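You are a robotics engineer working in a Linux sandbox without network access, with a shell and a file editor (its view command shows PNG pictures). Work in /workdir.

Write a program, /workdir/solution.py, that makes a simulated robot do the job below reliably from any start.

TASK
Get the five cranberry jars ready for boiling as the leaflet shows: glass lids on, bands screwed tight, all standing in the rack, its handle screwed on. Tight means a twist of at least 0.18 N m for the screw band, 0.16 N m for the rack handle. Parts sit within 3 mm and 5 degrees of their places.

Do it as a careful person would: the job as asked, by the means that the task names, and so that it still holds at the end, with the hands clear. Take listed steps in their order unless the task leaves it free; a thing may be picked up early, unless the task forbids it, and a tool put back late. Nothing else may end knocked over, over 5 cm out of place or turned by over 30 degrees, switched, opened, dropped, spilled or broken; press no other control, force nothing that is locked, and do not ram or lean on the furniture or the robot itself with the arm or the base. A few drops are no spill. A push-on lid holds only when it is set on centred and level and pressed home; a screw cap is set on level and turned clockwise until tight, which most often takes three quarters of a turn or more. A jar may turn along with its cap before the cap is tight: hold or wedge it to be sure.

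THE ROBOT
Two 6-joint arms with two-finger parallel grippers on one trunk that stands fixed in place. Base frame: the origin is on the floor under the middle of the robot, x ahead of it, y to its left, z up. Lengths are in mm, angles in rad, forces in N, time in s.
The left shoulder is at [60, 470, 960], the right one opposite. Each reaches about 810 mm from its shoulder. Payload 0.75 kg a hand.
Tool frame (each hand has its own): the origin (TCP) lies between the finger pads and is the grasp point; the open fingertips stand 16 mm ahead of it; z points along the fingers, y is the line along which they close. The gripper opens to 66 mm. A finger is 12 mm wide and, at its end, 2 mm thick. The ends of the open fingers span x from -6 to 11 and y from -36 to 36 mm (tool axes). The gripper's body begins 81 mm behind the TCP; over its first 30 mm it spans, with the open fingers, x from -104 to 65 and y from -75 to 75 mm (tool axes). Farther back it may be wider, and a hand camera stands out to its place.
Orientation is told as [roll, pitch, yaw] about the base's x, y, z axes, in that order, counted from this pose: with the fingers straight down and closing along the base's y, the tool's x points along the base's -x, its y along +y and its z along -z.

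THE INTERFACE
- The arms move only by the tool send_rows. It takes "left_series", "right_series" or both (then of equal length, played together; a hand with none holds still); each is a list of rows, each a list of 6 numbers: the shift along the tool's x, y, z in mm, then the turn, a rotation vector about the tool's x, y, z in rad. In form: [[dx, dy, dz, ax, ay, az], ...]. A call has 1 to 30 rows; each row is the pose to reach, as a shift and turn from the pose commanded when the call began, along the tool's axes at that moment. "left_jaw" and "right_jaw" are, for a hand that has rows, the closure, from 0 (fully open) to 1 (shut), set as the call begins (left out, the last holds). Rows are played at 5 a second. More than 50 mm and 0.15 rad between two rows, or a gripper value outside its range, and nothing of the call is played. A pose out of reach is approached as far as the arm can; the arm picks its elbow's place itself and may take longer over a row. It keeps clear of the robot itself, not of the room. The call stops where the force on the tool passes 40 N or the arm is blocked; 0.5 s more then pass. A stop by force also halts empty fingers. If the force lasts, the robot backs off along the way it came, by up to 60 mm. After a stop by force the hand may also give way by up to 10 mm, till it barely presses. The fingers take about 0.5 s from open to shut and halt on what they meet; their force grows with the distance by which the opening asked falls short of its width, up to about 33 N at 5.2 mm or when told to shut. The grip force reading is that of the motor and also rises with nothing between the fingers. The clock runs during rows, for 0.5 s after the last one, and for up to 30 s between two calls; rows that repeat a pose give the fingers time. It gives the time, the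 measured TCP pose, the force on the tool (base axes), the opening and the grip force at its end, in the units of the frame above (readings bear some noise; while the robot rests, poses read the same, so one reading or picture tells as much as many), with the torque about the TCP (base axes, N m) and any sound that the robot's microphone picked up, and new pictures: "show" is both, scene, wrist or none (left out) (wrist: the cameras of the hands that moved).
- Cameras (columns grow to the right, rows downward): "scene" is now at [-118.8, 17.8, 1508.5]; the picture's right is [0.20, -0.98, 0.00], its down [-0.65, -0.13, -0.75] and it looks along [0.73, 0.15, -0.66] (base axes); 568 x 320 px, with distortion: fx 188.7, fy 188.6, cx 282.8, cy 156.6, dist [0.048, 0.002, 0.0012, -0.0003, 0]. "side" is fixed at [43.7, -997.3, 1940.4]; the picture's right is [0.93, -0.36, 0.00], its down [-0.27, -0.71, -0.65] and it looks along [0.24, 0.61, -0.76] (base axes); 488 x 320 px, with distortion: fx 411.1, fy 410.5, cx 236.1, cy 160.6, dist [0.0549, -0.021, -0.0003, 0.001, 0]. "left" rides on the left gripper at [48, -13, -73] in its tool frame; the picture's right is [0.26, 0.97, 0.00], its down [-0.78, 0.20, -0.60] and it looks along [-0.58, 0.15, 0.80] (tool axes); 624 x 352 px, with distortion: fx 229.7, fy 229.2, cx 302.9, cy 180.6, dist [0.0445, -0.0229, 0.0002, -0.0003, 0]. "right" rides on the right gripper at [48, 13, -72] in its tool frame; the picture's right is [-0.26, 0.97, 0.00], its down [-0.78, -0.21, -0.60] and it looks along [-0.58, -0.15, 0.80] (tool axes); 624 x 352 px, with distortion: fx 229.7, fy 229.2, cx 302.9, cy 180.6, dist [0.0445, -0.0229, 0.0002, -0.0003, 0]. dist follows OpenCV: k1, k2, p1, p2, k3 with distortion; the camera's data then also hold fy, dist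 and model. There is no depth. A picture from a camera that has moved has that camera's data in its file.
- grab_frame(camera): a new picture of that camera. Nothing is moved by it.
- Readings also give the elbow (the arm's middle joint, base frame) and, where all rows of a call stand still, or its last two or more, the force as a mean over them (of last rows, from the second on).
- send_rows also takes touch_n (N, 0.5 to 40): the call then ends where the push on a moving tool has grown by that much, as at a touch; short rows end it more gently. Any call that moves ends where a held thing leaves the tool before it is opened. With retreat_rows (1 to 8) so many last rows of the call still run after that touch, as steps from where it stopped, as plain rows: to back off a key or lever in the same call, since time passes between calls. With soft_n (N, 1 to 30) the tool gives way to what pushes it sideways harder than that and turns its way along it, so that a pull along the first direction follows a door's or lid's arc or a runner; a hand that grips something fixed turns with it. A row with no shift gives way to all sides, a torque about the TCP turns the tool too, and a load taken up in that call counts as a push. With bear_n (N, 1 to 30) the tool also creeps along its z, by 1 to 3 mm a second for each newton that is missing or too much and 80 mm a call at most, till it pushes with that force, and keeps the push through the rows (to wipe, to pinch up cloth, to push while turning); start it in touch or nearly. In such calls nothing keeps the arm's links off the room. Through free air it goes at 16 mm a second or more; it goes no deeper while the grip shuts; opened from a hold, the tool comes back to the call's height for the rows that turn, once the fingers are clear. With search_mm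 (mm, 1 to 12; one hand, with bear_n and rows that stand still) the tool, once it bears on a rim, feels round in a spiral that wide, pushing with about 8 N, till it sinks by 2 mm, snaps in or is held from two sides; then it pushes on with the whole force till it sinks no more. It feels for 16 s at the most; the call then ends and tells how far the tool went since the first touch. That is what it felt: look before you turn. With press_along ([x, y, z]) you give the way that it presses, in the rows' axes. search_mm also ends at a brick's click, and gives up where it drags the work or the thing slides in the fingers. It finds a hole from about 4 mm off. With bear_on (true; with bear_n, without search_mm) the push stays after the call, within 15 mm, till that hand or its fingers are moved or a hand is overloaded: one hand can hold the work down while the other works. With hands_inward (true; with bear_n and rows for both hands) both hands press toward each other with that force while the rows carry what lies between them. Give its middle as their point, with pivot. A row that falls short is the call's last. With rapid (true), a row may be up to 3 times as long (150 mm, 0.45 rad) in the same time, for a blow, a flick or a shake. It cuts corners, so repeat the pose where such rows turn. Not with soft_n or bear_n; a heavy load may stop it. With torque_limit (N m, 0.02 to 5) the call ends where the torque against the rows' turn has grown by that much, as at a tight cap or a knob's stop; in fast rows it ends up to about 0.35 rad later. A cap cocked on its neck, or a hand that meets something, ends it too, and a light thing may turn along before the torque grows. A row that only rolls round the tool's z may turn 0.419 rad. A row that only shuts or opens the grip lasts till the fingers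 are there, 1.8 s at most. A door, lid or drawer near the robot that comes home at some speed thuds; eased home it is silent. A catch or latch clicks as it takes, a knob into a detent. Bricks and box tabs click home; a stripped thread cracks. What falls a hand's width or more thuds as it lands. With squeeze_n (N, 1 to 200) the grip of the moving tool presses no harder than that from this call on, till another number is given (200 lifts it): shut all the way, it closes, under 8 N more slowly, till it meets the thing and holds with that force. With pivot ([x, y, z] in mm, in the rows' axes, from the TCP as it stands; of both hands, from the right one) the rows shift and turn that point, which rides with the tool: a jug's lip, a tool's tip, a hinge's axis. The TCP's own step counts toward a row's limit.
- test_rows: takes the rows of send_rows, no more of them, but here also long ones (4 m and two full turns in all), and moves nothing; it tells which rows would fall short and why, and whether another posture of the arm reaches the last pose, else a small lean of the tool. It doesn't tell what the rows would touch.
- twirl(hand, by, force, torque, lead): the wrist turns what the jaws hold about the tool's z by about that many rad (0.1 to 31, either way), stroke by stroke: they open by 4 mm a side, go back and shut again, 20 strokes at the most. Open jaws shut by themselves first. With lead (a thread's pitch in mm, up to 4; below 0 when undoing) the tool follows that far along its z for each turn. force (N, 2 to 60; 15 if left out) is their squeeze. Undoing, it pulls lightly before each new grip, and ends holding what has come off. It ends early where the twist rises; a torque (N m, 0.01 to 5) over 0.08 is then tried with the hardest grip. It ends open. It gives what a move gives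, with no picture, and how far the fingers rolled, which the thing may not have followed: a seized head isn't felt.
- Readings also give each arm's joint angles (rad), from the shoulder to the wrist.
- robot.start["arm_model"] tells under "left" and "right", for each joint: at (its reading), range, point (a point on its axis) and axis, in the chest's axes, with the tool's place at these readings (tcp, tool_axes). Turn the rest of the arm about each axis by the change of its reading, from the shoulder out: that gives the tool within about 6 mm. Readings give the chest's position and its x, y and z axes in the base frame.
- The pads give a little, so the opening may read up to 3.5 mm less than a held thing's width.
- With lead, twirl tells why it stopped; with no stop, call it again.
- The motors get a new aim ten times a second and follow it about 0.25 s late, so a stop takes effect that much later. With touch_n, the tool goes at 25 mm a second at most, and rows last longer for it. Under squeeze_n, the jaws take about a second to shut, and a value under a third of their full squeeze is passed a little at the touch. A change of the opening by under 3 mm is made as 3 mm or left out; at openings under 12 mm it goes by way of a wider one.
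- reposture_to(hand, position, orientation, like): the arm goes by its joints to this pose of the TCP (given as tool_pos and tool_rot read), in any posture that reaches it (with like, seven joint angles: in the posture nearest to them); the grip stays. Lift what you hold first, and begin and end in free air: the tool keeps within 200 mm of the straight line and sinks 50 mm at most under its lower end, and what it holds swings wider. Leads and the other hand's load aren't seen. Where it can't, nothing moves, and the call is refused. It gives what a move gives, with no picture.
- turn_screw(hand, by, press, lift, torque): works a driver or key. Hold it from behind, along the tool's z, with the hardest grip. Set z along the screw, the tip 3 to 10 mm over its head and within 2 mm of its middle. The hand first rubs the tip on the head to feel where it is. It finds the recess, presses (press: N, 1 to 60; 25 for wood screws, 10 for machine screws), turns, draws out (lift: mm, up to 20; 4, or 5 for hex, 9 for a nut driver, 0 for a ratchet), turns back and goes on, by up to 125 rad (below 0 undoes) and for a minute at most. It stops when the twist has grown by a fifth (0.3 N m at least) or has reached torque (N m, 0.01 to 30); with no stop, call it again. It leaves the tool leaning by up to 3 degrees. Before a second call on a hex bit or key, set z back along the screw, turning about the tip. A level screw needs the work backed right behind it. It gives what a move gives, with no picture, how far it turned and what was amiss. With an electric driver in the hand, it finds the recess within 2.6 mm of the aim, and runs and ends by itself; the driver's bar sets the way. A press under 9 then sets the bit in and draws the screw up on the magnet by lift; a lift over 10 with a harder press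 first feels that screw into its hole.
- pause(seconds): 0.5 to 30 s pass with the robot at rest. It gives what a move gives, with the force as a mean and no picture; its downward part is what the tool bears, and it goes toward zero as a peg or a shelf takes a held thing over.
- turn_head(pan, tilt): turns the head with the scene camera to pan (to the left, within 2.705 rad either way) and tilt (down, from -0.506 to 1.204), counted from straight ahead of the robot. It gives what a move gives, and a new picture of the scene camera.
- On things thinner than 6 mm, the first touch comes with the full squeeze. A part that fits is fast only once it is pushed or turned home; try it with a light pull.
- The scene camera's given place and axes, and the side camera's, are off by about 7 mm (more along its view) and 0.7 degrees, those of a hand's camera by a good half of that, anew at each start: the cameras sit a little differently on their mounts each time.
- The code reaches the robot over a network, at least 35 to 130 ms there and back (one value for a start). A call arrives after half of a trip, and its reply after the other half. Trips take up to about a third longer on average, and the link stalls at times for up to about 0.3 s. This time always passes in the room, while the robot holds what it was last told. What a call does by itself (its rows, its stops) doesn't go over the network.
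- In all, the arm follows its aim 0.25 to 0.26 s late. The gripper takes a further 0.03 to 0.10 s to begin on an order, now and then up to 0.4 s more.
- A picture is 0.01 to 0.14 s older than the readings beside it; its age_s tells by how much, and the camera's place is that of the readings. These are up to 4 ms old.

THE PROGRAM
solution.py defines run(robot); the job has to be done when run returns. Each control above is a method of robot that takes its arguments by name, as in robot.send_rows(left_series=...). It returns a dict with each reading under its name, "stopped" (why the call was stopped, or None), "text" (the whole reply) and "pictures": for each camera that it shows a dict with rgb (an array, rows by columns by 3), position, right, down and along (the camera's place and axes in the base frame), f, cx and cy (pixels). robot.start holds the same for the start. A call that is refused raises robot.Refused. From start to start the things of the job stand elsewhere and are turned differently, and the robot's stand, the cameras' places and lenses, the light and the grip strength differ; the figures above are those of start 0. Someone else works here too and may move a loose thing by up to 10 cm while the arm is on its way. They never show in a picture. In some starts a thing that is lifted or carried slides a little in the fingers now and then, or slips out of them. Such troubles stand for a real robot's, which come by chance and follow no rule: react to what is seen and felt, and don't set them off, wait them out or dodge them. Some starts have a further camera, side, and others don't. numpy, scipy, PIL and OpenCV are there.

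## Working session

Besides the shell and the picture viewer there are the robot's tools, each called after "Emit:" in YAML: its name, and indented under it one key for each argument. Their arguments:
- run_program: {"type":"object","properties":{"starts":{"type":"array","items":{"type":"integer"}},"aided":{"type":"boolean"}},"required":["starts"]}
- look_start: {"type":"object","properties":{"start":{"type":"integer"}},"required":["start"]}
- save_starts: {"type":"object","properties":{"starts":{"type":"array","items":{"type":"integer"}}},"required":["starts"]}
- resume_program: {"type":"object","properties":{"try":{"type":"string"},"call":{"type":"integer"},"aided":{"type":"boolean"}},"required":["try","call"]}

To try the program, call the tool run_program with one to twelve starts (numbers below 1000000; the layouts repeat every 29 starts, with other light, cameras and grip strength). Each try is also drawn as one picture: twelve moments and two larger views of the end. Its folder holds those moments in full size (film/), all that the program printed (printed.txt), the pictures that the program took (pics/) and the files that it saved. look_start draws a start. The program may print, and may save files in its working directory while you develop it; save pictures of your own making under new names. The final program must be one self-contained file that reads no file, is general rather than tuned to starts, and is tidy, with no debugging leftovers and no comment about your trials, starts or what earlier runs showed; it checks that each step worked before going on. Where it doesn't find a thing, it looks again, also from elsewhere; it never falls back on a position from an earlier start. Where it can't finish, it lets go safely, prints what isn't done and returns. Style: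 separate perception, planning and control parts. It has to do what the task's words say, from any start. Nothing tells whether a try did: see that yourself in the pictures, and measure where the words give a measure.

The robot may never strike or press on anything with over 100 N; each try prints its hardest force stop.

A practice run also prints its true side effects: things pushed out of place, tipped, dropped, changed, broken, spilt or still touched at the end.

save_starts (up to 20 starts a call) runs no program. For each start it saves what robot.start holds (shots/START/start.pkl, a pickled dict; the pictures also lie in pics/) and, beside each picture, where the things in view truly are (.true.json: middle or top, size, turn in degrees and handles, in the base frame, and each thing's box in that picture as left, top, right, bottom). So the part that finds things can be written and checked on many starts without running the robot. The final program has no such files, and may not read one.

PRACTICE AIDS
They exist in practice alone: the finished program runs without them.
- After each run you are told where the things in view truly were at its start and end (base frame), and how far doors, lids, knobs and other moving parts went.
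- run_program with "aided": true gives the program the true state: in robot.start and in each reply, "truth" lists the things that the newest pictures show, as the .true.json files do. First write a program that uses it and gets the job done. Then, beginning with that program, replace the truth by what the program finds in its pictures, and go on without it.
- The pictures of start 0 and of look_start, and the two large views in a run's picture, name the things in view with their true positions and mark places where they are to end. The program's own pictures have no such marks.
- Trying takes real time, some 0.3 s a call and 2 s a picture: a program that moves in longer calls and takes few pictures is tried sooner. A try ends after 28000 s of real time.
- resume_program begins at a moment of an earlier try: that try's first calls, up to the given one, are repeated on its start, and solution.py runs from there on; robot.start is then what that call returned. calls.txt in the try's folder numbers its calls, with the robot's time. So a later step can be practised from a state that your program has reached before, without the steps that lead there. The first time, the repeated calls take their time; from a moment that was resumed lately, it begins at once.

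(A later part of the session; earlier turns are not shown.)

View /workdir/view/a.png

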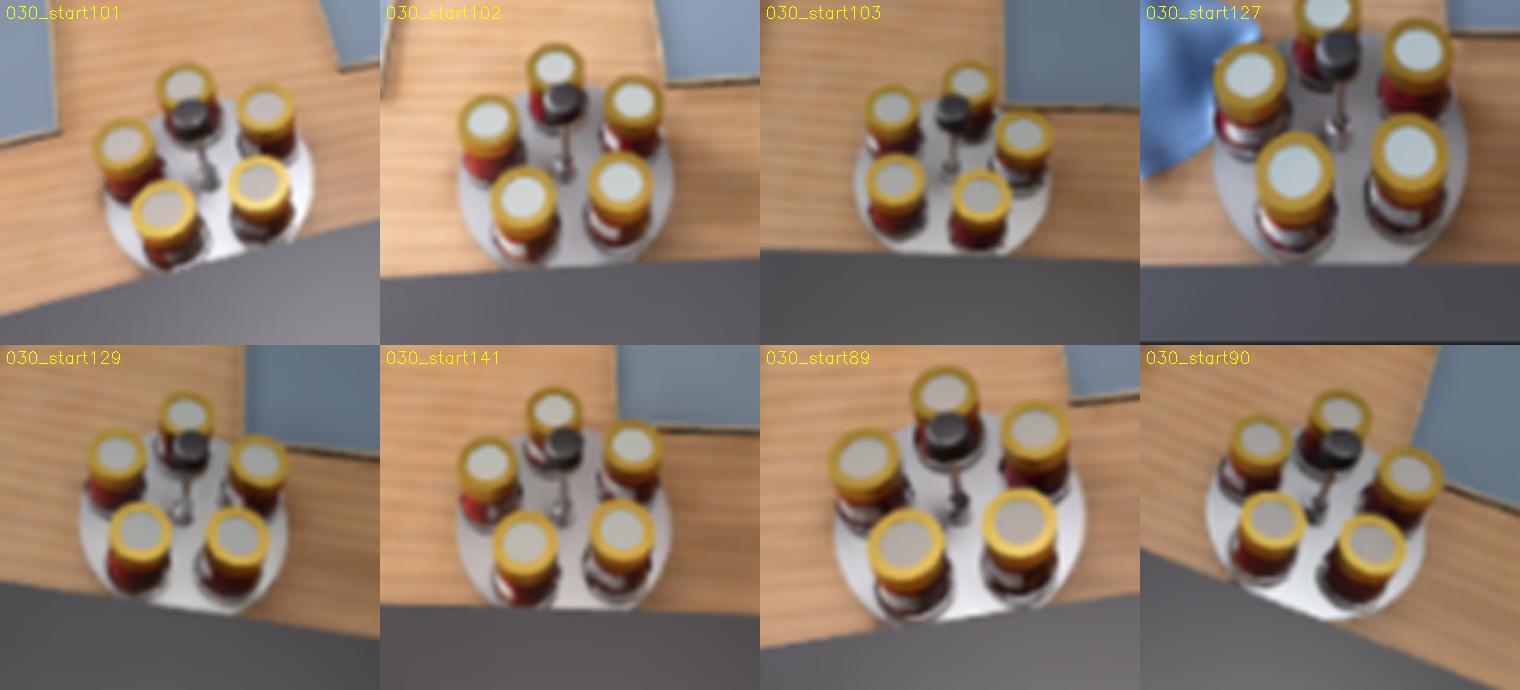

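Emit:
run_program:
  starts: [156,145,104,108,110,111,113,114,117,121,128,138]

```text
start 156: the program ran to its end; ended at 883 s after 449 calls; force stops 0; side effects: none; picture: runs/032_start156/film.png
truly, at the start (base frame, mm): preserving rack middle [569.0, 73.0, 756.0], turned -91.0 degrees; cranberry jar middle [625.0, 316.0, 785.0], turned 72.0 degrees; glass sealing lid middle [623.0, -139.0, 757.0], turned -90.0 degrees; cranberry jar middle [623.0, 239.0, 785.0], turned -90.0 degrees; glass sealing lid middle [452.0, -128.0, 757.0], turned 164.0 degrees; cranberry jar middle [465.0, 403.0, 785.0], turned 169.0 degrees; glass sealing lid middle [630.0, -296.0, 757.0], turned -150.0 degrees; cranberry jar middle [535.0, 325.0, 785.0], turned -90.0 degrees; glass sealing lid middle [535.0, -139.0, 757.0], turned -90.0 degrees; cranberry jar middle [535.0, 239.0, 785.0], turned -90.0 degrees; glass sealing lid middle [535.0, -225.0, 757.0], turned -90.0 degrees; screw band middle [447.0, 325.0, 761.0], turned -90.0 degrees; screw band middle [447.0, 239.0, 761.0], turned -90.0 degrees; screw band middle [444.0, -218.0, 761.0], turned 139.0 degrees; screw band middle [543.0, -303.0, 761.0], turned -157.0 degrees; screw band middle [447.0, -311.0, 761.0], turned -90.0 degrees
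truly, at the end (base frame, mm): preserving rack middle [299.0, -3.0, 756.0], turned -81.0 degrees; cranberry jar middle [311.0, 67.0, 783.0], turned 52.0 degrees; glass sealing lid middle [371.0, 8.0, 817.0], turned 32.0 degrees; cranberry jar middle [236.0, 30.0, 783.0], turned 94.0 degrees; glass sealing lid middle [250.0, -54.0, 817.0], turned -179.0 degrees; cranberry jar middle [371.0, 8.0, 783.0], turned -85.0 degrees; glass sealing lid middle [312.0, 66.0, 817.0], turned -107.0 degrees; cranberry jar middle [331.0, -68.0, 783.0], turned -139.0 degrees; glass sealing lid middle [331.0, -69.0, 817.0], turned -77.0 degrees; cranberry jar middle [250.0, -54.0, 783.0], turned -130.0 degrees; glass sealing lid middle [236.0, 30.0, 817.0], turned 144.0 degrees; screw band middle [311.0, 67.0, 816.0], turned 123.0 degrees; screw band middle [236.0, 30.0, 816.0], turned -23.0 degrees; screw band middle [250.0, -54.0, 816.0], turned 67.0 degrees; screw band middle [371.0, 8.0, 816.0], turned -65.0 degrees; screw band middle [331.0, -68.0, 816.0], turned -162.0 degrees
Done: five closed jars stand in the rack, and its handle is on.

start 145: the program ran to its end; ended at 926 s after 469 calls; force stops 0; side effects: none; picture: runs/032_start145/film.png
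truly, at the start (base frame, mm): preserving rack middle [563.0, 93.0, 756.0], turned -86.0 degrees; cranberry jar middle [623.0, 375.0, 785.0], turned -90.0 degrees; glass sealing lid middle [623.0, -89.0, 757.0], turned -90.0 degrees; cranberry jar middle [623.0, 289.0, 785.0], turned -90.0 degrees; glass sealing lid middle [623.0, -175.0, 757.0], turned -90.0 degrees; cranberry jar middle [535.0, 461.0, 785.0], turned -90.0 degrees; glass sealing lid middle [623.0, -261.0, 757.0], turned -90.0 degrees; cranberry jar middle [535.0, 375.0, 785.0], turned -90.0 degrees; glass sealing lid middle [547.0, -131.0, 757.0], turned -156.0 degrees; cranberry jar middle [535.0, 289.0, 785.0], turned -90.0 degrees; glass sealing lid middle [517.0, -243.0, 757.0], turned 75.0 degrees; screw band middle [435.0, 423.0, 761.0], turned 34.0 degrees; screw band middle [447.0, 289.0, 761.0], turned -90.0 degrees; screw band middle [447.0, -89.0, 761.0], turned -90.0 degrees; screw band middle [447.0, -175.0, 761.0], turned -90.0 degrees; screw band middle [447.0, -261.0, 761.0], turned -90.0 degrees
truly, at the end (base frame, mm): preserving rack middle [299.0, 0.0, 756.0], turned -84.0 degrees; cranberry jar middle [369.0, 7.0, 783.0], turned -167.0 degrees; glass sealing lid middle [237.0, 37.0, 817.0], turned 109.0 degrees; cranberry jar middle [328.0, -66.0, 783.0], turned 144.0 degrees; glass sealing lid middle [369.0, 6.0, 817.0], turned -143.0 degrees; cranberry jar middle [314.0, 71.0, 783.0], turned 173.0 degrees; glass sealing lid middle [314.0, 71.0, 817.0], turned -110.0 degrees; cranberry jar middle [237.0, 36.0, 783.0], turned 94.0 degrees; glass sealing lid middle [246.0, -48.0, 817.0], turned -135.0 degrees; cranberry jar middle [246.0, -49.0, 783.0], turned -136.0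 degrees; glass sealing lid middle [329.0, -66.0, 817.0], turned 42.0 degrees; screw band middle [369.0, 7.0, 816.0], turned -125.0 degrees; screw band middle [314.0, 71.0, 816.0], turned 70.0 degrees; screw band middle [246.0, -49.0, 816.0], turned -175.0 degrees; screw band middle [328.0, -66.0, 816.0], turned 127.0 degrees; screw band middle [237.0, 36.0, 816.0], turned 74.0 degrees
Done: five closed jars stand in the rack, and its handle is on.

start 104: the program ran to its end; ended at 880 s after 447 calls; force stops 0; side effects: none; picture: runs/032_start104/film.png
truly, at the start (base frame, mm): preserving rack middle [565.0, 92.0, 756.0], turned -88.0 degrees; cranberry jar middle [632.0, 428.0, 785.0], turned 119.0 degrees; glass sealing lid middle [623.0, -89.0, 757.0], turned -90.0 degrees; cranberry jar middle [623.0, 289.0, 785.0], turned -90.0 degrees; glass sealing lid middle [641.0, -184.0, 757.0], turned 136.0 degrees; cranberry jar middle [539.0, 468.0, 785.0], turned -46.0 degrees; glass sealing lid middle [623.0, -261.0, 757.0], turned -90.0 degrees; cranberry jar middle [458.0, 370.0, 785.0], turned -142.0 degrees; glass sealing lid middle [535.0, -125.0, 757.0], turned -14.0 degrees; cranberry jar middle [535.0, 289.0, 785.0], turned -90.0 degrees; glass sealing lid middle [547.0, -230.0, 757.0], turned -122.0 degrees; screw band middle [312.0, 396.0, 755.0], turned 167.0 degrees; screw band middle [447.0, 289.0, 761.0], turned -90.0 degrees; screw band middle [447.0, -89.0, 761.0], turned -90.0 degrees; screw band middle [447.0, -175.0, 761.0], turned -90.0 degrees; screw band middle [447.0, -261.0, 761.0], turned -90.0 degrees
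truly, at the end (base frame, mm): preserving rack middle [311.0, 8.0, 756.0], turned -82.0 degrees; cranberry jar middle [322.0, 77.0, 783.0], turned 60.0 degrees; glass sealing lid middle [343.0, -58.0, 817.0], turned -6.0 degrees; cranberry jar middle [247.0, 42.0, 783.0], turned -145.0 degrees; glass sealing lid middle [379.0, 18.0, 817.0], turned 91.0 degrees; cranberry jar middle [380.0, 17.0, 783.0], turned -93.0 degrees; glass sealing lid middle [323.0, 77.0, 817.0], turned -82.0 degrees; cranberry jar middle [342.0, -58.0, 783.0], turned 175.0 degrees; glass sealing lid middle [260.0, -42.0, 817.0], turned 10.0 degrees; cranberry jar middle [260.0, -41.0, 783.0], turned -147.0 degrees; glass sealing lid middle [246.0, 43.0, 817.0], turned -85.0 degrees; screw band middle [380.0, 17.0, 816.0], turned 24.0 degrees; screw band middle [322.0, 77.0, 816.0], turned 98.0 degrees; screw band middle [260.0, -41.0, 816.0], turned -176.0 degrees; screw band middle [342.0, -58.0, 816.0], turned -174.0 degrees; screw band middle [247.0, 42.0, 816.0], turned -148.0 degrees
Once more, as the lid slipped out of the fingers
Done: five closed jars stand in the rack, and its handle is on.

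start 108: the program ran to its end; ended at 919 s after 459 calls; force stops 0; side effects: none; picture: runs/032_start108/film.png
truly, at the start (base frame, mm): preserving rack middle [559.0, 116.0, 756.0], turned -89.0 degrees; cranberry jar middle [636.0, 388.0, 785.0], turned -130.0 degrees; glass sealing lid middle [623.0, -89.0, 757.0], turned -90.0 degrees; cranberry jar middle [623.0, 289.0, 785.0], turned -90.0 degrees; glass sealing lid middle [623.0, -175.0, 757.0], turned -90.0 degrees; cranberry jar middle [535.0, 461.0, 785.0], turned -90.0 degrees; glass sealing lid middle [623.0, -261.0, 757.0], turned -90.0 degrees; cranberry jar middle [535.0, 375.0, 785.0], turned -90.0 degrees; glass sealing lid middle [489.0, -82.0, 757.0], turned 61.0 degrees; cranberry jar middle [535.0, 289.0, 785.0], turned -90.0 degrees; glass sealing lid middle [535.0, -175.0, 757.0], turned -90.0 degrees; screw band middle [435.0, 466.0, 761.0], turned -55.0 degrees; screw band middle [447.0, 289.0, 761.0], turned -90.0 degrees; screw band middle [546.0, -265.0, 761.0], turned 156.0 degrees; screw band middle [447.0, -175.0, 761.0], turned -90.0 degrees; screw band middle [447.0, -261.0, 761.0], turned -90.0 degrees
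truly, at the end (base frame, mm): preserving rack middle [307.0, 1.0, 756.0], turned -81.0 degrees; cranberry jar middle [376.0, 13.0, 783.0], turned 81.0 degrees; glass sealing lid middle [242.0, 34.0, 817.0], turned -128.0 degrees; cranberry jar middle [242.0, 33.0, 783.0], turned -150.0 degrees; glass sealing lid middle [376.0, 13.0, 817.0], turned -139.0 degrees; cranberry jar middle [317.0, 72.0, 783.0], turned -149.0 degrees; glass sealing lid middle [317.0, 72.0, 817.0], turned -50.0 degrees; cranberry jar middle [339.0, -64.0, 783.0], turned -111.0 degrees; glass sealing lid middle [256.0, -52.0, 817.0], turned 47.0 degrees; cranberry jar middle [257.0, -51.0, 783.0], turned -162.0 degrees; glass sealing lid middle [339.0, -64.0, 817.0], turned -73.0 degrees; screw band middle [376.0, 13.0, 816.0], turned 144.0 degrees; screw band middle [317.0, 72.0, 816.0], turned 136.0 degrees; screw band middle [242.0, 33.0, 816.0], turned 95.0 degrees; screw band middle [257.0, -51.0, 816.0], turned 161.0 degrees; screw band middle [339.0, -64.0, 816.0], turned -167.0 degrees
Once more, as the jar slipped out of the fingers
Once more, as the band is not where it was
Once more, as the band is not where it was
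Done: five closed jars stand in the rack, and its handle is on.

start 110: the program ran to its end; ended at 815 s after 418 calls; force stops 0; side effects: none; picture: runs/032_start110/film.png
truly, at the start (base frame, mm): preserving rack middle [564.0, 112.0, 756.0], turned -90.0 degrees; cranberry jar middle [604.0, 358.0, 785.0], turned -96.0 degrees; glass sealing lid middle [636.0, -81.0, 757.0], turned -148.0 degrees; cranberry jar middle [623.0, 289.0, 785.0], turned -90.0 degrees; glass sealing lid middle [600.0, -169.0, 757.0], turned -83.0 degrees; cranberry jar middle [535.0, 461.0, 785.0], turned -90.0 degrees; glass sealing lid middle [552.0, -243.0, 757.0], turned 96.0 degrees; cranberry jar middle [535.0, 375.0, 785.0], turned -90.0 degrees; glass sealing lid middle [535.0, -89.0, 757.0], turned -90.0 degrees; cranberry jar middle [535.0, 289.0, 785.0], turned -90.0 degrees; glass sealing lid middle [535.0, -175.0, 757.0], turned -90.0 degrees; screw band middle [447.0, 375.0, 761.0], turned -90.0 degrees; screw band middle [447.0, 289.0, 761.0], turned -90.0 degrees; screw band middle [447.0, -89.0, 761.0], turned -90.0 degrees; screw band middle [447.0, -175.0, 761.0], turned -90.0 degrees; screw band middle [447.0, -261.0, 761.0], turned -90.0 degrees
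truly, at the end (base frame, mm): preserving rack middle [310.0, 7.0, 756.0], turned -84.0 degrees; cranberry jar middle [380.0, 14.0, 783.0], turned -166.0 degrees; glass sealing lid middle [247.0, 44.0, 817.0], turned 168.0 degrees; cranberry jar middle [337.0, -58.0, 783.0], turned 106.0 degrees; glass sealing lid middle [379.0, 15.0, 817.0], turned -63.0 degrees; cranberry jar middle [323.0, 77.0, 783.0], turned -143.0 degrees; glass sealing lid middle [324.0, 77.0, 817.0], turned 109.0 degrees; cranberry jar middle [247.0, 44.0, 783.0], turned -142.0 degrees; glass sealing lid middle [257.0, -40.0, 817.0], turned -84.0 degrees; cranberry jar middle [257.0, -40.0, 783.0], turned -146.0 degrees; glass sealing lid middle [338.0, -58.0, 817.0], turned 136.0 degrees; screw band middle [380.0, 14.0, 816.0], turned 121.0 degrees; screw band middle [323.0, 77.0, 816.0], turned 113.0 degrees; screw band middle [257.0, -40.0, 816.0], turned 174.0 degrees; screw band middle [337.0, -58.0, 816.0], turned 49.0 degrees; screw band middle [247.0, 44.0, 816.0], turned -165.0 degrees
Done: five closed jars stand in the rack, and its handle is on.

start 111: the program ran to its end; ended at 1318 s after 452 calls; force stops 0; side effects: none; picture: runs/032_start111/film.png
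truly, at the start (base frame, mm): preserving rack middle [528.0, 89.0, 756.0], turned -3.0 degrees; cranberry jar middle [613.0, 398.0, 785.0], turned -74.0 degrees; glass sealing lid middle [623.0, -89.0, 757.0], turned -90.0 degrees; cranberry jar middle [636.0, 286.0, 785.0], turned 17.0 degrees; glass sealing lid middle [623.0, -175.0, 757.0], turned -90.0 degrees; cranberry jar middle [535.0, 461.0, 785.0], turned -90.0 degrees; glass sealing lid middle [623.0, -261.0, 757.0], turned -90.0 degrees; cranberry jar middle [535.0, 375.0, 785.0], turned -90.0 degrees; glass sealing lid middle [533.0, -74.0, 757.0], turned -84.0 degrees; cranberry jar middle [535.0, 289.0, 785.0], turned -90.0 degrees; glass sealing lid middle [546.0, -216.0, 757.0], turned 153.0 degrees; screw band middle [447.0, 375.0, 761.0], turned -90.0 degrees; screw band middle [447.0, 289.0, 761.0], turned -90.0 degrees; screw band middle [447.0, -89.0, 761.0], turned -90.0 degrees; screw band middle [447.0, -175.0, 761.0], turned -90.0 degrees; screw band middle [447.0, -261.0, 761.0], turned -90.0 degrees
truly, at the end (base frame, mm): preserving rack middle [309.0, 7.0, 756.0], turned -9.0 degrees; cranberry jar middle [378.0, 19.0, 783.0], turned -123.0 degrees; glass sealing lid middle [244.0, 39.0, 817.0], turned 7.0 degrees; cranberry jar middle [244.0, 39.0, 783.0], turned -32.0 degrees; glass sealing lid middle [378.0, 19.0, 817.0], turned -129.0 degrees; cranberry jar middle [316.0, 87.0, 786.0], turned -39.0 degrees; glass sealing lid middle [303.0, 116.0, 799.0], turned 19.0 degrees; cranberry jar middle [340.0, -57.0, 783.0], turned -156.0 degrees; glass sealing lid middle [258.0, -42.0, 817.0], turned -60.0 degrees; cranberry jar middle [258.0, -43.0, 783.0], turned -126.0 degrees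; glass sealing lid middle [340.0, -58.0, 817.0], turned 179.0 degrees; screw band middle [378.0, 19.0, 821.0], turned -120.0 degrees; screw band middle [303.0, 114.0, 800.0], turned -161.0 degrees; screw band middle [258.0, -43.0, 821.0], turned -70.0 degrees; screw band middle [340.0, -57.0, 821.0], turned -73.0 degrees; screw band middle [244.0, 39.0, 821.0], turned -50.0 degrees
Once more, as the fingers lost what they were turning
Once more, as the band is not seen on its jar
Once more, as the band is not seen on its jar
Once more, as the band is not seen on its jar
Once more, as the band is not seen on its jar
Once more, as the band is not seen on its jar
Once more, as the band is not seen on its jar
Once more, as the band is not seen on its jar
Once more, as the band is not seen on its jar
Once more, as the band is not seen on its jar
Stopping, as the band is not seen on its jar
Not done: 5 bands to screw tight, 1 handle to screw on

start 113: the program ran to its end; ended at 806 s after 404 calls; force stops 0; side effects: none; picture: runs/032_start113/film.png
truly, at the start (base frame, mm): preserving rack middle [535.0, 45.0, 756.0], turned 82.0 degrees; cranberry jar middle [623.0, 325.0, 785.0], turned -90.0 degrees; glass sealing lid middle [613.0, -124.0, 757.0], turned 145.0 degrees; cranberry jar middle [623.0, 239.0, 785.0], turned -90.0 degrees; glass sealing lid middle [602.0, -204.0, 757.0], turned -7.0 degrees; cranberry jar middle [480.0, 413.0, 785.0], turned -168.0 degrees; glass sealing lid middle [621.0, -278.0, 757.0], turned 48.0 degrees; cranberry jar middle [544.0, 333.0, 785.0], turned 12.0 degrees; glass sealing lid middle [535.0, -139.0, 757.0], turned -90.0 degrees; cranberry jar middle [535.0, 239.0, 785.0], turned -90.0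 degrees; glass sealing lid middle [534.0, -298.0, 757.0], turned -102.0 degrees; screw band middle [447.0, 325.0, 761.0], turned -90.0 degrees; screw band middle [447.0, 239.0, 761.0], turned -90.0 degrees; screw band middle [447.0, -139.0, 761.0], turned -90.0 degrees; screw band middle [447.0, -225.0, 761.0], turned -90.0 degrees; screw band middle [447.0, -311.0, 761.0], turned -90.0 degrees
truly, at the end (base frame, mm): preserving rack middle [309.0, 5.0, 756.0], turned 62.0 degrees; cranberry jar middle [321.0, 73.0, 783.0], turned -112.0 degrees; glass sealing lid middle [340.0, -61.0, 817.0], turned 96.0 degrees; cranberry jar middle [245.0, 39.0, 783.0], turned -152.0 degrees; glass sealing lid middle [245.0, 39.0, 817.0], turned -1.0 degrees; cranberry jar middle [379.0, 16.0, 783.0], turned 90.0 degrees; glass sealing lid middle [321.0, 74.0, 817.0], turned 85.0 degrees; cranberry jar middle [340.0, -60.0, 783.0], turned -34.0 degrees; glass sealing lid middle [258.0, -47.0, 817.0], turned -62.0 degrees; cranberry jar middle [258.0, -46.0, 783.0], turned -135.0 degrees; glass sealing lid middle [380.0, 16.0, 817.0], turned -101.0 degrees; screw band middle [321.0, 73.0, 816.0], turned 126.0 degrees; screw band middle [245.0, 39.0, 816.0], turned 102.0 degrees; screw band middle [258.0, -46.0, 816.0], turned -169.0 degrees; screw band middle [340.0, -60.0, 816.0], turned -169.0 degrees; screw band middle [379.0, 16.0, 816.0], turned 170.0 degrees
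Done: five closed jars stand in the rack, and its handle is on.

start 114: the program ran to its end; ended at 834 s after 429 calls; force stops 0; side effects: none; picture: runs/032_start114/film.png
truly, at the start (base frame, mm): preserving rack middle [573.0, 114.0, 756.0], turned -90.0 degrees; cranberry jar middle [574.0, 370.0, 785.0], turned -143.0 degrees; glass sealing lid middle [646.0, -90.0, 757.0], turned 171.0 degrees; cranberry jar middle [623.0, 289.0, 785.0], turned -90.0 degrees; glass sealing lid middle [557.0, -263.0, 757.0], turned 173.0 degrees; cranberry jar middle [471.0, 451.0, 785.0], turned 178.0 degrees; glass sealing lid middle [623.0, -261.0, 757.0], turned -90.0 degrees; cranberry jar middle [548.0, 455.0, 785.0], turned -113.0 degrees; glass sealing lid middle [535.0, -89.0, 757.0], turned -90.0 degrees; cranberry jar middle [535.0, 289.0, 785.0], turned -90.0 degrees; glass sealing lid middle [577.0, -172.0, 757.0], turned -163.0 degrees; screw band middle [447.0, 375.0, 761.0], turned -90.0 degrees; screw band middle [447.0, 289.0, 761.0], turned -90.0 degrees; screw band middle [447.0, -89.0, 761.0], turned -90.0 degrees; screw band middle [447.0, -175.0, 761.0], turned -90.0 degrees; screw band middle [447.0, -261.0, 761.0], turned -90.0 degrees
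truly, at the end (base frame, mm): preserving rack middle [304.0, 8.0, 756.0], turned -85.0 degrees; cranberry jar middle [242.0, 46.0, 783.0], turned -179.0 degrees; glass sealing lid middle [241.0, 46.0, 817.0], turned 142.0 degrees; cranberry jar middle [332.0, -58.0, 783.0], turned -174.0 degrees; glass sealing lid middle [374.0, 15.0, 817.0], turned -165.0 degrees; cranberry jar middle [319.0, 78.0, 783.0], turned 108.0 degrees; glass sealing lid middle [319.0, 79.0, 817.0], turned -93.0 degrees; cranberry jar middle [375.0, 15.0, 783.0], turned -166.0 degrees; glass sealing lid middle [249.0, -40.0, 817.0], turned -72.0 degrees; cranberry jar middle [250.0, -40.0, 783.0], turned -147.0 degrees; glass sealing lid middle [331.0, -59.0, 817.0], turned -177.0 degrees; screw band middle [375.0, 15.0, 816.0], turned 121.0 degrees; screw band middle [319.0, 78.0, 816.0], turned 96.0 degrees; screw band middle [250.0, -40.0, 816.0], turned -175.0 degrees; screw band middle [332.0, -58.0, 816.0], turned 150.0 degrees; screw band middle [242.0, 46.0, 816.0], turned -144.0 degrees
Done: five closed jars stand in the rack, and its handle is on.

start 117: the program ran to its end; ended at 842 s after 408 calls; force stops 0; side effects: none; picture: runs/032_start117/film.png
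truly, at the start (base frame, mm): preserving rack middle [572.0, 94.0, 756.0], turned -94.0 degrees; cranberry jar middle [623.0, 375.0, 785.0], turned -90.0 degrees; glass sealing lid middle [623.0, -89.0, 757.0], turned -90.0 degrees; cranberry jar middle [623.0, 289.0, 785.0], turned -90.0 degrees; glass sealing lid middle [646.0, -251.0, 757.0], turned 96.0 degrees; cranberry jar middle [535.0, 461.0, 785.0], turned -90.0 degrees; glass sealing lid middle [552.0, -249.0, 757.0], turned -126.0 degrees; cranberry jar middle [535.0, 375.0, 785.0], turned -90.0 degrees; glass sealing lid middle [535.0, -89.0, 757.0], turned -90.0 degrees; cranberry jar middle [535.0, 289.0, 785.0], turned -90.0 degrees; glass sealing lid middle [637.0, -173.0, 757.0], turned -180.0 degrees; screw band middle [447.0, 375.0, 761.0], turned -90.0 degrees; screw band middle [455.0, 282.0, 761.0], turned -138.0 degrees; screw band middle [447.0, -89.0, 761.0], turned -90.0 degrees; screw band middle [447.0, -175.0, 761.0], turned -90.0 degrees; screw band middle [447.0, -261.0, 761.0], turned -90.0 degrees
truly, at the end (base frame, mm): preserving rack middle [316.0, 7.0, 756.0], turned -87.0 degrees; cranberry jar middle [385.0, 10.0, 783.0], turned -167.0 degrees; glass sealing lid middle [341.0, -60.0, 817.0], turned -142.0 degrees; cranberry jar middle [342.0, -59.0, 783.0], turned -126.0 degrees; glass sealing lid middle [334.0, 77.0, 817.0], turned 135.0 degrees; cranberry jar middle [334.0, 76.0, 783.0], turned -130.0 degrees; glass sealing lid middle [256.0, 47.0, 817.0], turned -89.0 degrees; cranberry jar middle [255.0, 46.0, 783.0], turned -165.0 degrees; glass sealing lid middle [259.0, -39.0, 817.0], turned -73.0 degrees; cranberry jar middle [259.0, -39.0, 783.0], turned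 -141.0 degrees; glass sealing lid middle [385.0, 9.0, 817.0], turned 130.0 degrees; screw band middle [385.0, 10.0, 816.0], turned 121.0 degrees; screw band middle [334.0, 76.0, 816.0], turned 78.0 degrees; screw band middle [259.0, -39.0, 816.0], turned -177.0 degrees; screw band middle [342.0, -59.0, 816.0], turned 174.0 degrees; screw band middle [255.0, 46.0, 816.0], turned -154.0 degrees
Done: five closed jars stand in the rack, and its handle is on.

start 121: the program ran to its end; ended at 1177 s after 605 calls; force stops 0; side effects: none; picture: runs/032_start121/film.png
truly, at the start (base frame, mm): preserving rack middle [568.0, 104.0, 756.0], turned -89.0 degrees; cranberry jar middle [639.0, 362.0, 785.0], turned -2.0 degrees; glass sealing lid middle [623.0, -89.0, 757.0], turned -90.0 degrees; cranberry jar middle [623.0, 289.0, 785.0], turned -90.0 degrees; glass sealing lid middle [619.0, -257.0, 757.0], turned -153.0 degrees; cranberry jar middle [508.0, 461.0, 785.0], turned -88.0 degrees; glass sealing lid middle [541.0, -250.0, 757.0], turned 96.0 degrees; cranberry jar middle [535.0, 375.0, 785.0], turned -90.0 degrees; glass sealing lid middle [535.0, -89.0, 757.0], turned -90.0 degrees; cranberry jar middle [535.0, 289.0, 785.0], turned -90.0 degrees; glass sealing lid middle [594.0, -166.0, 757.0], turned 157.0 degrees; screw band middle [447.0, 375.0, 761.0], turned -90.0 degrees; screw band middle [447.0, 289.0, 761.0], turned -90.0 degrees; screw band middle [438.0, -85.0, 761.0], turned 58.0 degrees; screw band middle [463.0, -187.0, 761.0], turned -94.0 degrees; screw band middle [447.0, -261.0, 761.0], turned -90.0 degrees
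truly, at the end (base frame, mm): preserving rack middle [306.0, 1.0, 756.0], turned -82.0 degrees; cranberry jar middle [378.0, 9.0, 783.0], turned -50.0 degrees; glass sealing lid middle [338.0, -64.0, 817.0], turned 65.0 degrees; cranberry jar middle [243.0, 36.0, 783.0], turned 126.0 degrees; glass sealing lid middle [319.0, 71.0, 817.0], turned 179.0 degrees; cranberry jar middle [318.0, 72.0, 783.0], turned 177.0 degrees; glass sealing lid middle [378.0, 9.0, 817.0], turned 126.0 degrees; cranberry jar middle [337.0, -64.0, 783.0], turned 66.0 degrees; glass sealing lid middle [254.0, -48.0, 817.0], turned -73.0 degrees; cranberry jar middle [255.0, -48.0, 783.0], turned -134.0 degrees; glass sealing lid middle [244.0, 35.0, 817.0], turned 63.0 degrees; screw band middle [378.0, 9.0, 816.0], turned 128.0 degrees; screw band middle [318.0, 72.0, 816.0], turned 67.0 degrees; screw band middle [255.0, -48.0, 816.0], turned -25.0 degrees; screw band middle [337.0, -64.0, 816.0], turned 27.0 degrees; screw band middle [243.0, 36.0, 816.0], turned 75.0 degrees
Once more, as the lid does not sink in
Once more, as the lid does not sink in
Done: five closed jars stand in the rack, and its handle is on.

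start 128: the program ran to its end; ended at 858 s after 441 calls; force stops 0; side effects: none; picture: runs/032_start128/film.png
truly, at the start (base frame, mm): preserving rack middle [568.0, 127.0, 756.0], turned -90.0 degrees; cranberry jar middle [612.0, 422.0, 785.0], turned 65.0 degrees; glass sealing lid middle [623.0, -39.0, 757.0], turned -90.0 degrees; cranberry jar middle [623.0, 339.0, 785.0], turned -90.0 degrees; glass sealing lid middle [639.0, -142.0, 757.0], turned -90.0 degrees; cranberry jar middle [535.0, 511.0, 785.0], turned -90.0 degrees; glass sealing lid middle [623.0, -211.0, 757.0], turned -90.0 degrees; cranberry jar middle [535.0, 425.0, 785.0], turned -90.0 degrees; glass sealing lid middle [535.0, -39.0, 757.0], turned -90.0 degrees; cranberry jar middle [535.0, 339.0, 785.0], turned -90.0 degrees; glass sealing lid middle [535.0, -125.0, 757.0], turned -90.0 degrees; screw band middle [449.0, 486.0, 761.0], turned 162.0 degrees; screw band middle [454.0, 377.0, 761.0], turned 129.0 degrees; screw band middle [447.0, -39.0, 761.0], turned -90.0 degrees; screw band middle [447.0, -125.0, 761.0], turned -90.0 degrees; screw band middle [533.0, -214.0, 761.0], turned -59.0 degrees
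truly, at the end (base frame, mm): preserving rack middle [303.0, -2.0, 756.0], turned -78.0 degrees; cranberry jar middle [371.0, 13.0, 783.0], turned 5.0 degrees; glass sealing lid middle [237.0, 28.0, 817.0], turned -122.0 degrees; cranberry jar middle [337.0, -66.0, 783.0], turned -113.0 degrees; glass sealing lid middle [371.0, 12.0, 817.0], turned 8.0 degrees; cranberry jar middle [310.0, 69.0, 783.0], turned -164.0 degrees; glass sealing lid middle [310.0, 69.0, 817.0], turned -83.0 degrees; cranberry jar middle [237.0, 28.0, 783.0], turned -166.0 degrees; glass sealing lid middle [254.0, -57.0, 817.0], turned -72.0 degrees; cranberry jar middle [255.0, -56.0, 783.0], turned -139.0 degrees; glass sealing lid middle [337.0, -65.0, 817.0], turned -66.0 degrees; screw band middle [371.0, 13.0, 816.0], turned 3.0 degrees; screw band middle [310.0, 69.0, 816.0], turned -59.0 degrees; screw band middle [255.0, -56.0, 816.0], turned 171.0 degrees; screw band middle [337.0, -66.0, 816.0], turned -163.0 degrees; screw band middle [237.0, 28.0, 816.0], turned -111.0 degrees
Once more, as the lid is not where it was
Once more, as the band is not where it was
Once more, as the band is not where it was
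Once more, as the band is not where it was
Done: five closed jars stand in the rack, and its handle is on.

start 138: the program ran to its end; ended at 874 s after 459 calls; force stops 0; side effects: none; picture: runs/032_start138/film.png
truly, at the start (base frame, mm): preserving rack middle [508.0, -6.0, 756.0], turned 5.0 degrees; cranberry jar middle [612.0, 267.0, 785.0], turned -84.0 degrees; glass sealing lid middle [601.0, -203.0, 757.0], turned 102.0 degrees; cranberry jar middle [623.0, 189.0, 785.0], turned -90.0 degrees; glass sealing lid middle [623.0, -275.0, 757.0], turned -90.0 degrees; cranberry jar middle [535.0, 361.0, 785.0], turned -90.0 degrees; glass sealing lid middle [600.0, -353.0, 757.0], turned 92.0 degrees; cranberry jar middle [535.0, 275.0, 785.0], turned -90.0 degrees; glass sealing lid middle [535.0, -189.0, 757.0], turned -90.0 degrees; cranberry jar middle [535.0, 189.0, 785.0], turned -90.0 degrees; glass sealing lid middle [535.0, -275.0, 757.0], turned -90.0 degrees; screw band middle [330.0, 283.0, 755.0], turned 92.0 degrees; screw band middle [447.0, 189.0, 761.0], turned -90.0 degrees; screw band middle [435.0, -197.0, 761.0], turned -14.0 degrees; screw band middle [447.0, -275.0, 761.0], turned -90.0 degrees; screw band middle [469.0, -354.0, 761.0], turned -88.0 degrees
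truly, at the end (base frame, mm): preserving rack middle [309.0, -1.0, 756.0], turned -24.0 degrees; cranberry jar middle [380.0, -9.0, 783.0], turned 149.0 degrees; glass sealing lid middle [322.0, -69.0, 817.0], turned 119.0 degrees; cranberry jar middle [256.0, 48.0, 783.0], turned -120.0 degrees; glass sealing lid middle [379.0, -9.0, 817.0], turned -106.0 degrees; cranberry jar middle [337.0, 66.0, 783.0], turned -126.0 degrees; glass sealing lid middle [338.0, 66.0, 817.0], turned 131.0 degrees; cranberry jar middle [323.0, -69.0, 783.0], turned -128.0 degrees; glass sealing lid middle [248.0, -37.0, 817.0], turned -83.0 degrees; cranberry jar middle [248.0, -37.0, 783.0], turned -155.0 degrees; glass sealing lid middle [257.0, 48.0, 817.0], turned -50.0 degrees; screw band middle [337.0, 66.0, 816.0], turned -27.0 degrees; screw band middle [256.0, 48.0, 816.0], turned 138.0 degrees; screw band middle [248.0, -37.0, 816.0], turned -116.0 degrees; screw band middle [323.0, -69.0, 816.0], turned 176.0 degrees; screw band middle [380.0, -9.0, 816.0], turned 149.0 degrees
Once more, as the fingers did not get round the thing
Once more, as the lid is not where it was
Done: five closed jars stand in the rack, and its handle is on.
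```

```bash
cd /workdir; n=$(grep -n "STEP.*tighten_band" runs/032_start111/trace.txt | head -1 | cut -d: -f1); sed -n "$((n-1)),$((n+32))p" runs/032_start111/trace.txt | cut -c1-230; head -12 runs/032_start111/trace.txt | cut -c1-100 >/dev/null; grep -n "SURVEY\|mount" runs/032_start111/trace.txt | cut -c1-200
```

```text
    part 0 band [375.5  19.3 812.8] ax(0.003 -0.013) m0.75 rel [-1.9  1.3  1. ] 
STEP 191 tighten_band 1
192 l t431(1228) tighten_band.look n20 tip [336.1  58.1 866.4] z(-0.003 -0.003) q6 2.01 F [ 4. -6. -1.] Tz -0.05 w 66.1  
193 l t434(1235) tighten_band.look n10 tip [316.8  76.8 866.7] z(-0.003 0.003) q6 2.91 F [ 4. -6. -1.] Tz -0.06 w 66.1 PIC 
    part 1 band [317.7  77.5 812.6] ax(0.004 -0.010) m0.78 rel [0.3 0.6 0.4] 
194 l t436(1239) tighten_band.take.move n5 tip [317.7  74.8 823.5] z(-0.002 0.002) q6 2.90 F [-0. -0.  2.] Tz 0.02 w 66.1  
195 l t437(1242) tighten_band.take.lower n5 tip [318.1  75.  818.1] z(0.001 0.001) q6 2.90 F [ 1. -1.  2.] Tz -0.06 w 66.1  
    lower off [-0.5  0.2 -0.8]
196 l t439(1246) tighten_band.take.grip n3 tip [318.2  75.1 818. ] z(0.002 0.001) q6 2.90 F [-1.  1.  4.] Tz 0.02 w 55.2  
197 l t440(1250) tighten_band.screw_tight.stroke.press n2 tip [318.1  75.1 817.9] z(0.003 0.003) q6 2.90 F [ 2.  1. 13.] Tz -0.08 w 55.2  
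198 l t444(1269) tighten_band.screw_tight.stroke.roll n11 tip [315.5  79.8 815.8] z(0.003 0.001) q6 0.16 F [ 2. -3. 12.] Tz 0.09 w 54.9  
199 l t447(1280) tighten_band.screw_tight.stroke.roll n11 tip [319.2  76.9 813.5] z(-0.001 0.011) q6 -2.45 F [ 3. -1.  9.] Tz 0.12 w 54.9  
200 l t448(1284) tighten_band.screw_tight.stroke.relax n2 tip [319.4  77.1 813.6] z(-0.001 0.011) q6 -2.46 F [ 2. -3.  2.] Tz 0.04 w 54.9  
    stroke False
201 l t450(1287) tighten_band.screw_tight.regrip.grip n2 tip [318.9  76.7 813.6] z(-0.002 0.009) q6 -2.46 F [ 2. -3. -0.] Tz 0.02 w 66.1  
202 l t452(1291) tighten_band.screw_tight.regrip.wind_back.roll n7 tip [312.1  81.3 813.9] z(-0.004 0.011) q6 0.20 F [-1.  2. -2.] Tz -0.03 w 66.1  
203 l t454(1294) tighten_band.screw_tight.regrip.wind_back.roll n7 tip [315.7  74.  814. ] z(-0.004 0.010) q6 2.90 F [ 1. -0. -1.] Tz -0.05 w 66.1  
204 l t455(1297) tighten_band.screw_tight.regrip.hoist n3 tip [315.   75.9 823. ] z(-0.003 0.013) q6 2.91 F [ 0.  0. -2.] Tz 0.02 w 66.1  
205 l t457(1300) tighten_band.screw_tight.regrip.lower n5 tip [320.1  72.3 823.8] z(0.020 -0.003) q6 2.91 F [-0.  1.  0.] Tz -0.03 w 66.1  
    lower off [ 1.5 -2.4  4.9]
206 l t458(1301) tighten_band.screw_tight.regrip.trim n2 tip [319.7  72.9 823.6] z(0.020 -0.001) q6 2.91 F [ 1. -0.  1.] Tz -0.02 w 66.1  
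207 l t459(1308) tighten_band.screw_tight.regrip.grip n3 tip [318.8  73.5 823.6] z(0.020 0.004) q6 2.92 F [-1.  1.  1.] Tz 0.02 w 55.4  
208 l t460(1313) tighten_band.screw_tight.stroke.press n2 tip [318.7  72.5 822.9] z(0.019 0.001) q6 2.92 F [ 3. -2. 12.] Tz 0.01 w 55.2  
209 l t463(1327) tighten_band.screw_tight.stroke.roll n11 tip [311.3  82.2 818.1] z(0.001 0.014) q6 0.17 F [-1. -1. 10.] Tz 0.25 w 54.3  
210 l t464(1331) tighten_band.screw_tight.stroke.relax n2 tip [311.3  82.4 818.3] z(0.001 0.016) q6 0.17 F [ 3. -3.  0.] Tz 0.0 w 54.3  
    stroke True
211 l t465(1337) tighten_band.screw_tight.wrench.press n2 tip [311.1  82.3 817.2] z(-0.002 0.011) q6 0.16 F [ 2. -3. 12.] Tz 0.14 w 54.3  
212 l t466(1342) tighten_band.screw_tight.wrench.press n2 tip [309.   84.2 811.9] z(-0.010 0.023) q6 0.16 F [ 1. -0. 14.] Tz 0.17 w 54.3  
213 l t468(1349) tighten_band.screw_tight.wrench.roll n14 tip [306.2  92.7 803.8] z(-0.026 0.050) q6 0.04 F [ 1. -1.  1.] Tz -0.08 w 48.2  STOP stopped in row 4 (left hand): the torque grew by the amount asked; the commanded pose 
214 l t469(1353) tighten_band.screw_tight.wrench.press n2 tip [305.9  92.4 803.4] z(-0.023 0.044) q6 0.05 F [ 2. -3. 17.] Tz -0.12 w 48.2  
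215 l t470(1358) tighten_band.screw_tight.wrench.roll n3 tip [304.6  95.8 799.9] z(-0.034 0.057) q6 0.01 F [ 0.  1. 12.] Tz 0.21 w 46.2  
216 l t471(1362) tighten_band.screw_tight.wrench.roll n1 tip [303.4  98.5 796.7] z(-0.037 0.067) q6 -0.01 F [-1.  2. 13.] Tz 0.13 w 44.2  
217 l t472(1366) tighten_band.screw_tight.wrench.roll n2 tip [304.   99.5 796.4] z(-0.038 0.068) q6 -0.04 F [-2.  4. 11.] Tz 0.18 w 44.0  
218 l t473(1371) tighten_band.screw_tight.wrench.roll n2 tip [304.3  99.6 796.4] z(-0.038 0.069) q6 -0.05 F [-2.  4. 12.] Tz 0.18 w 43.7  
8:    mount right [ 49.1  13.4 -78.9] 0.95
15:    mount left [ 43.1  -9.2 -67.2] 0.88
17:  SURVEY [('right', array([ 37.,   4.,  -4., -76., -18.,  24.])), ('left', array([-14.,   2.,  -0.,  28.,  21., -36.]))] 
369:213 l t468(1349) tighten_band.screw_tight.wrench.roll n14 tip [306.2  92.7 803.8] z(-0.026 0.050) q6 0.04 F [ 1. -1.  1.] Tz -0.08 w 48.2  STOP stopped in row 4 (left hand): the torque grew by the
```

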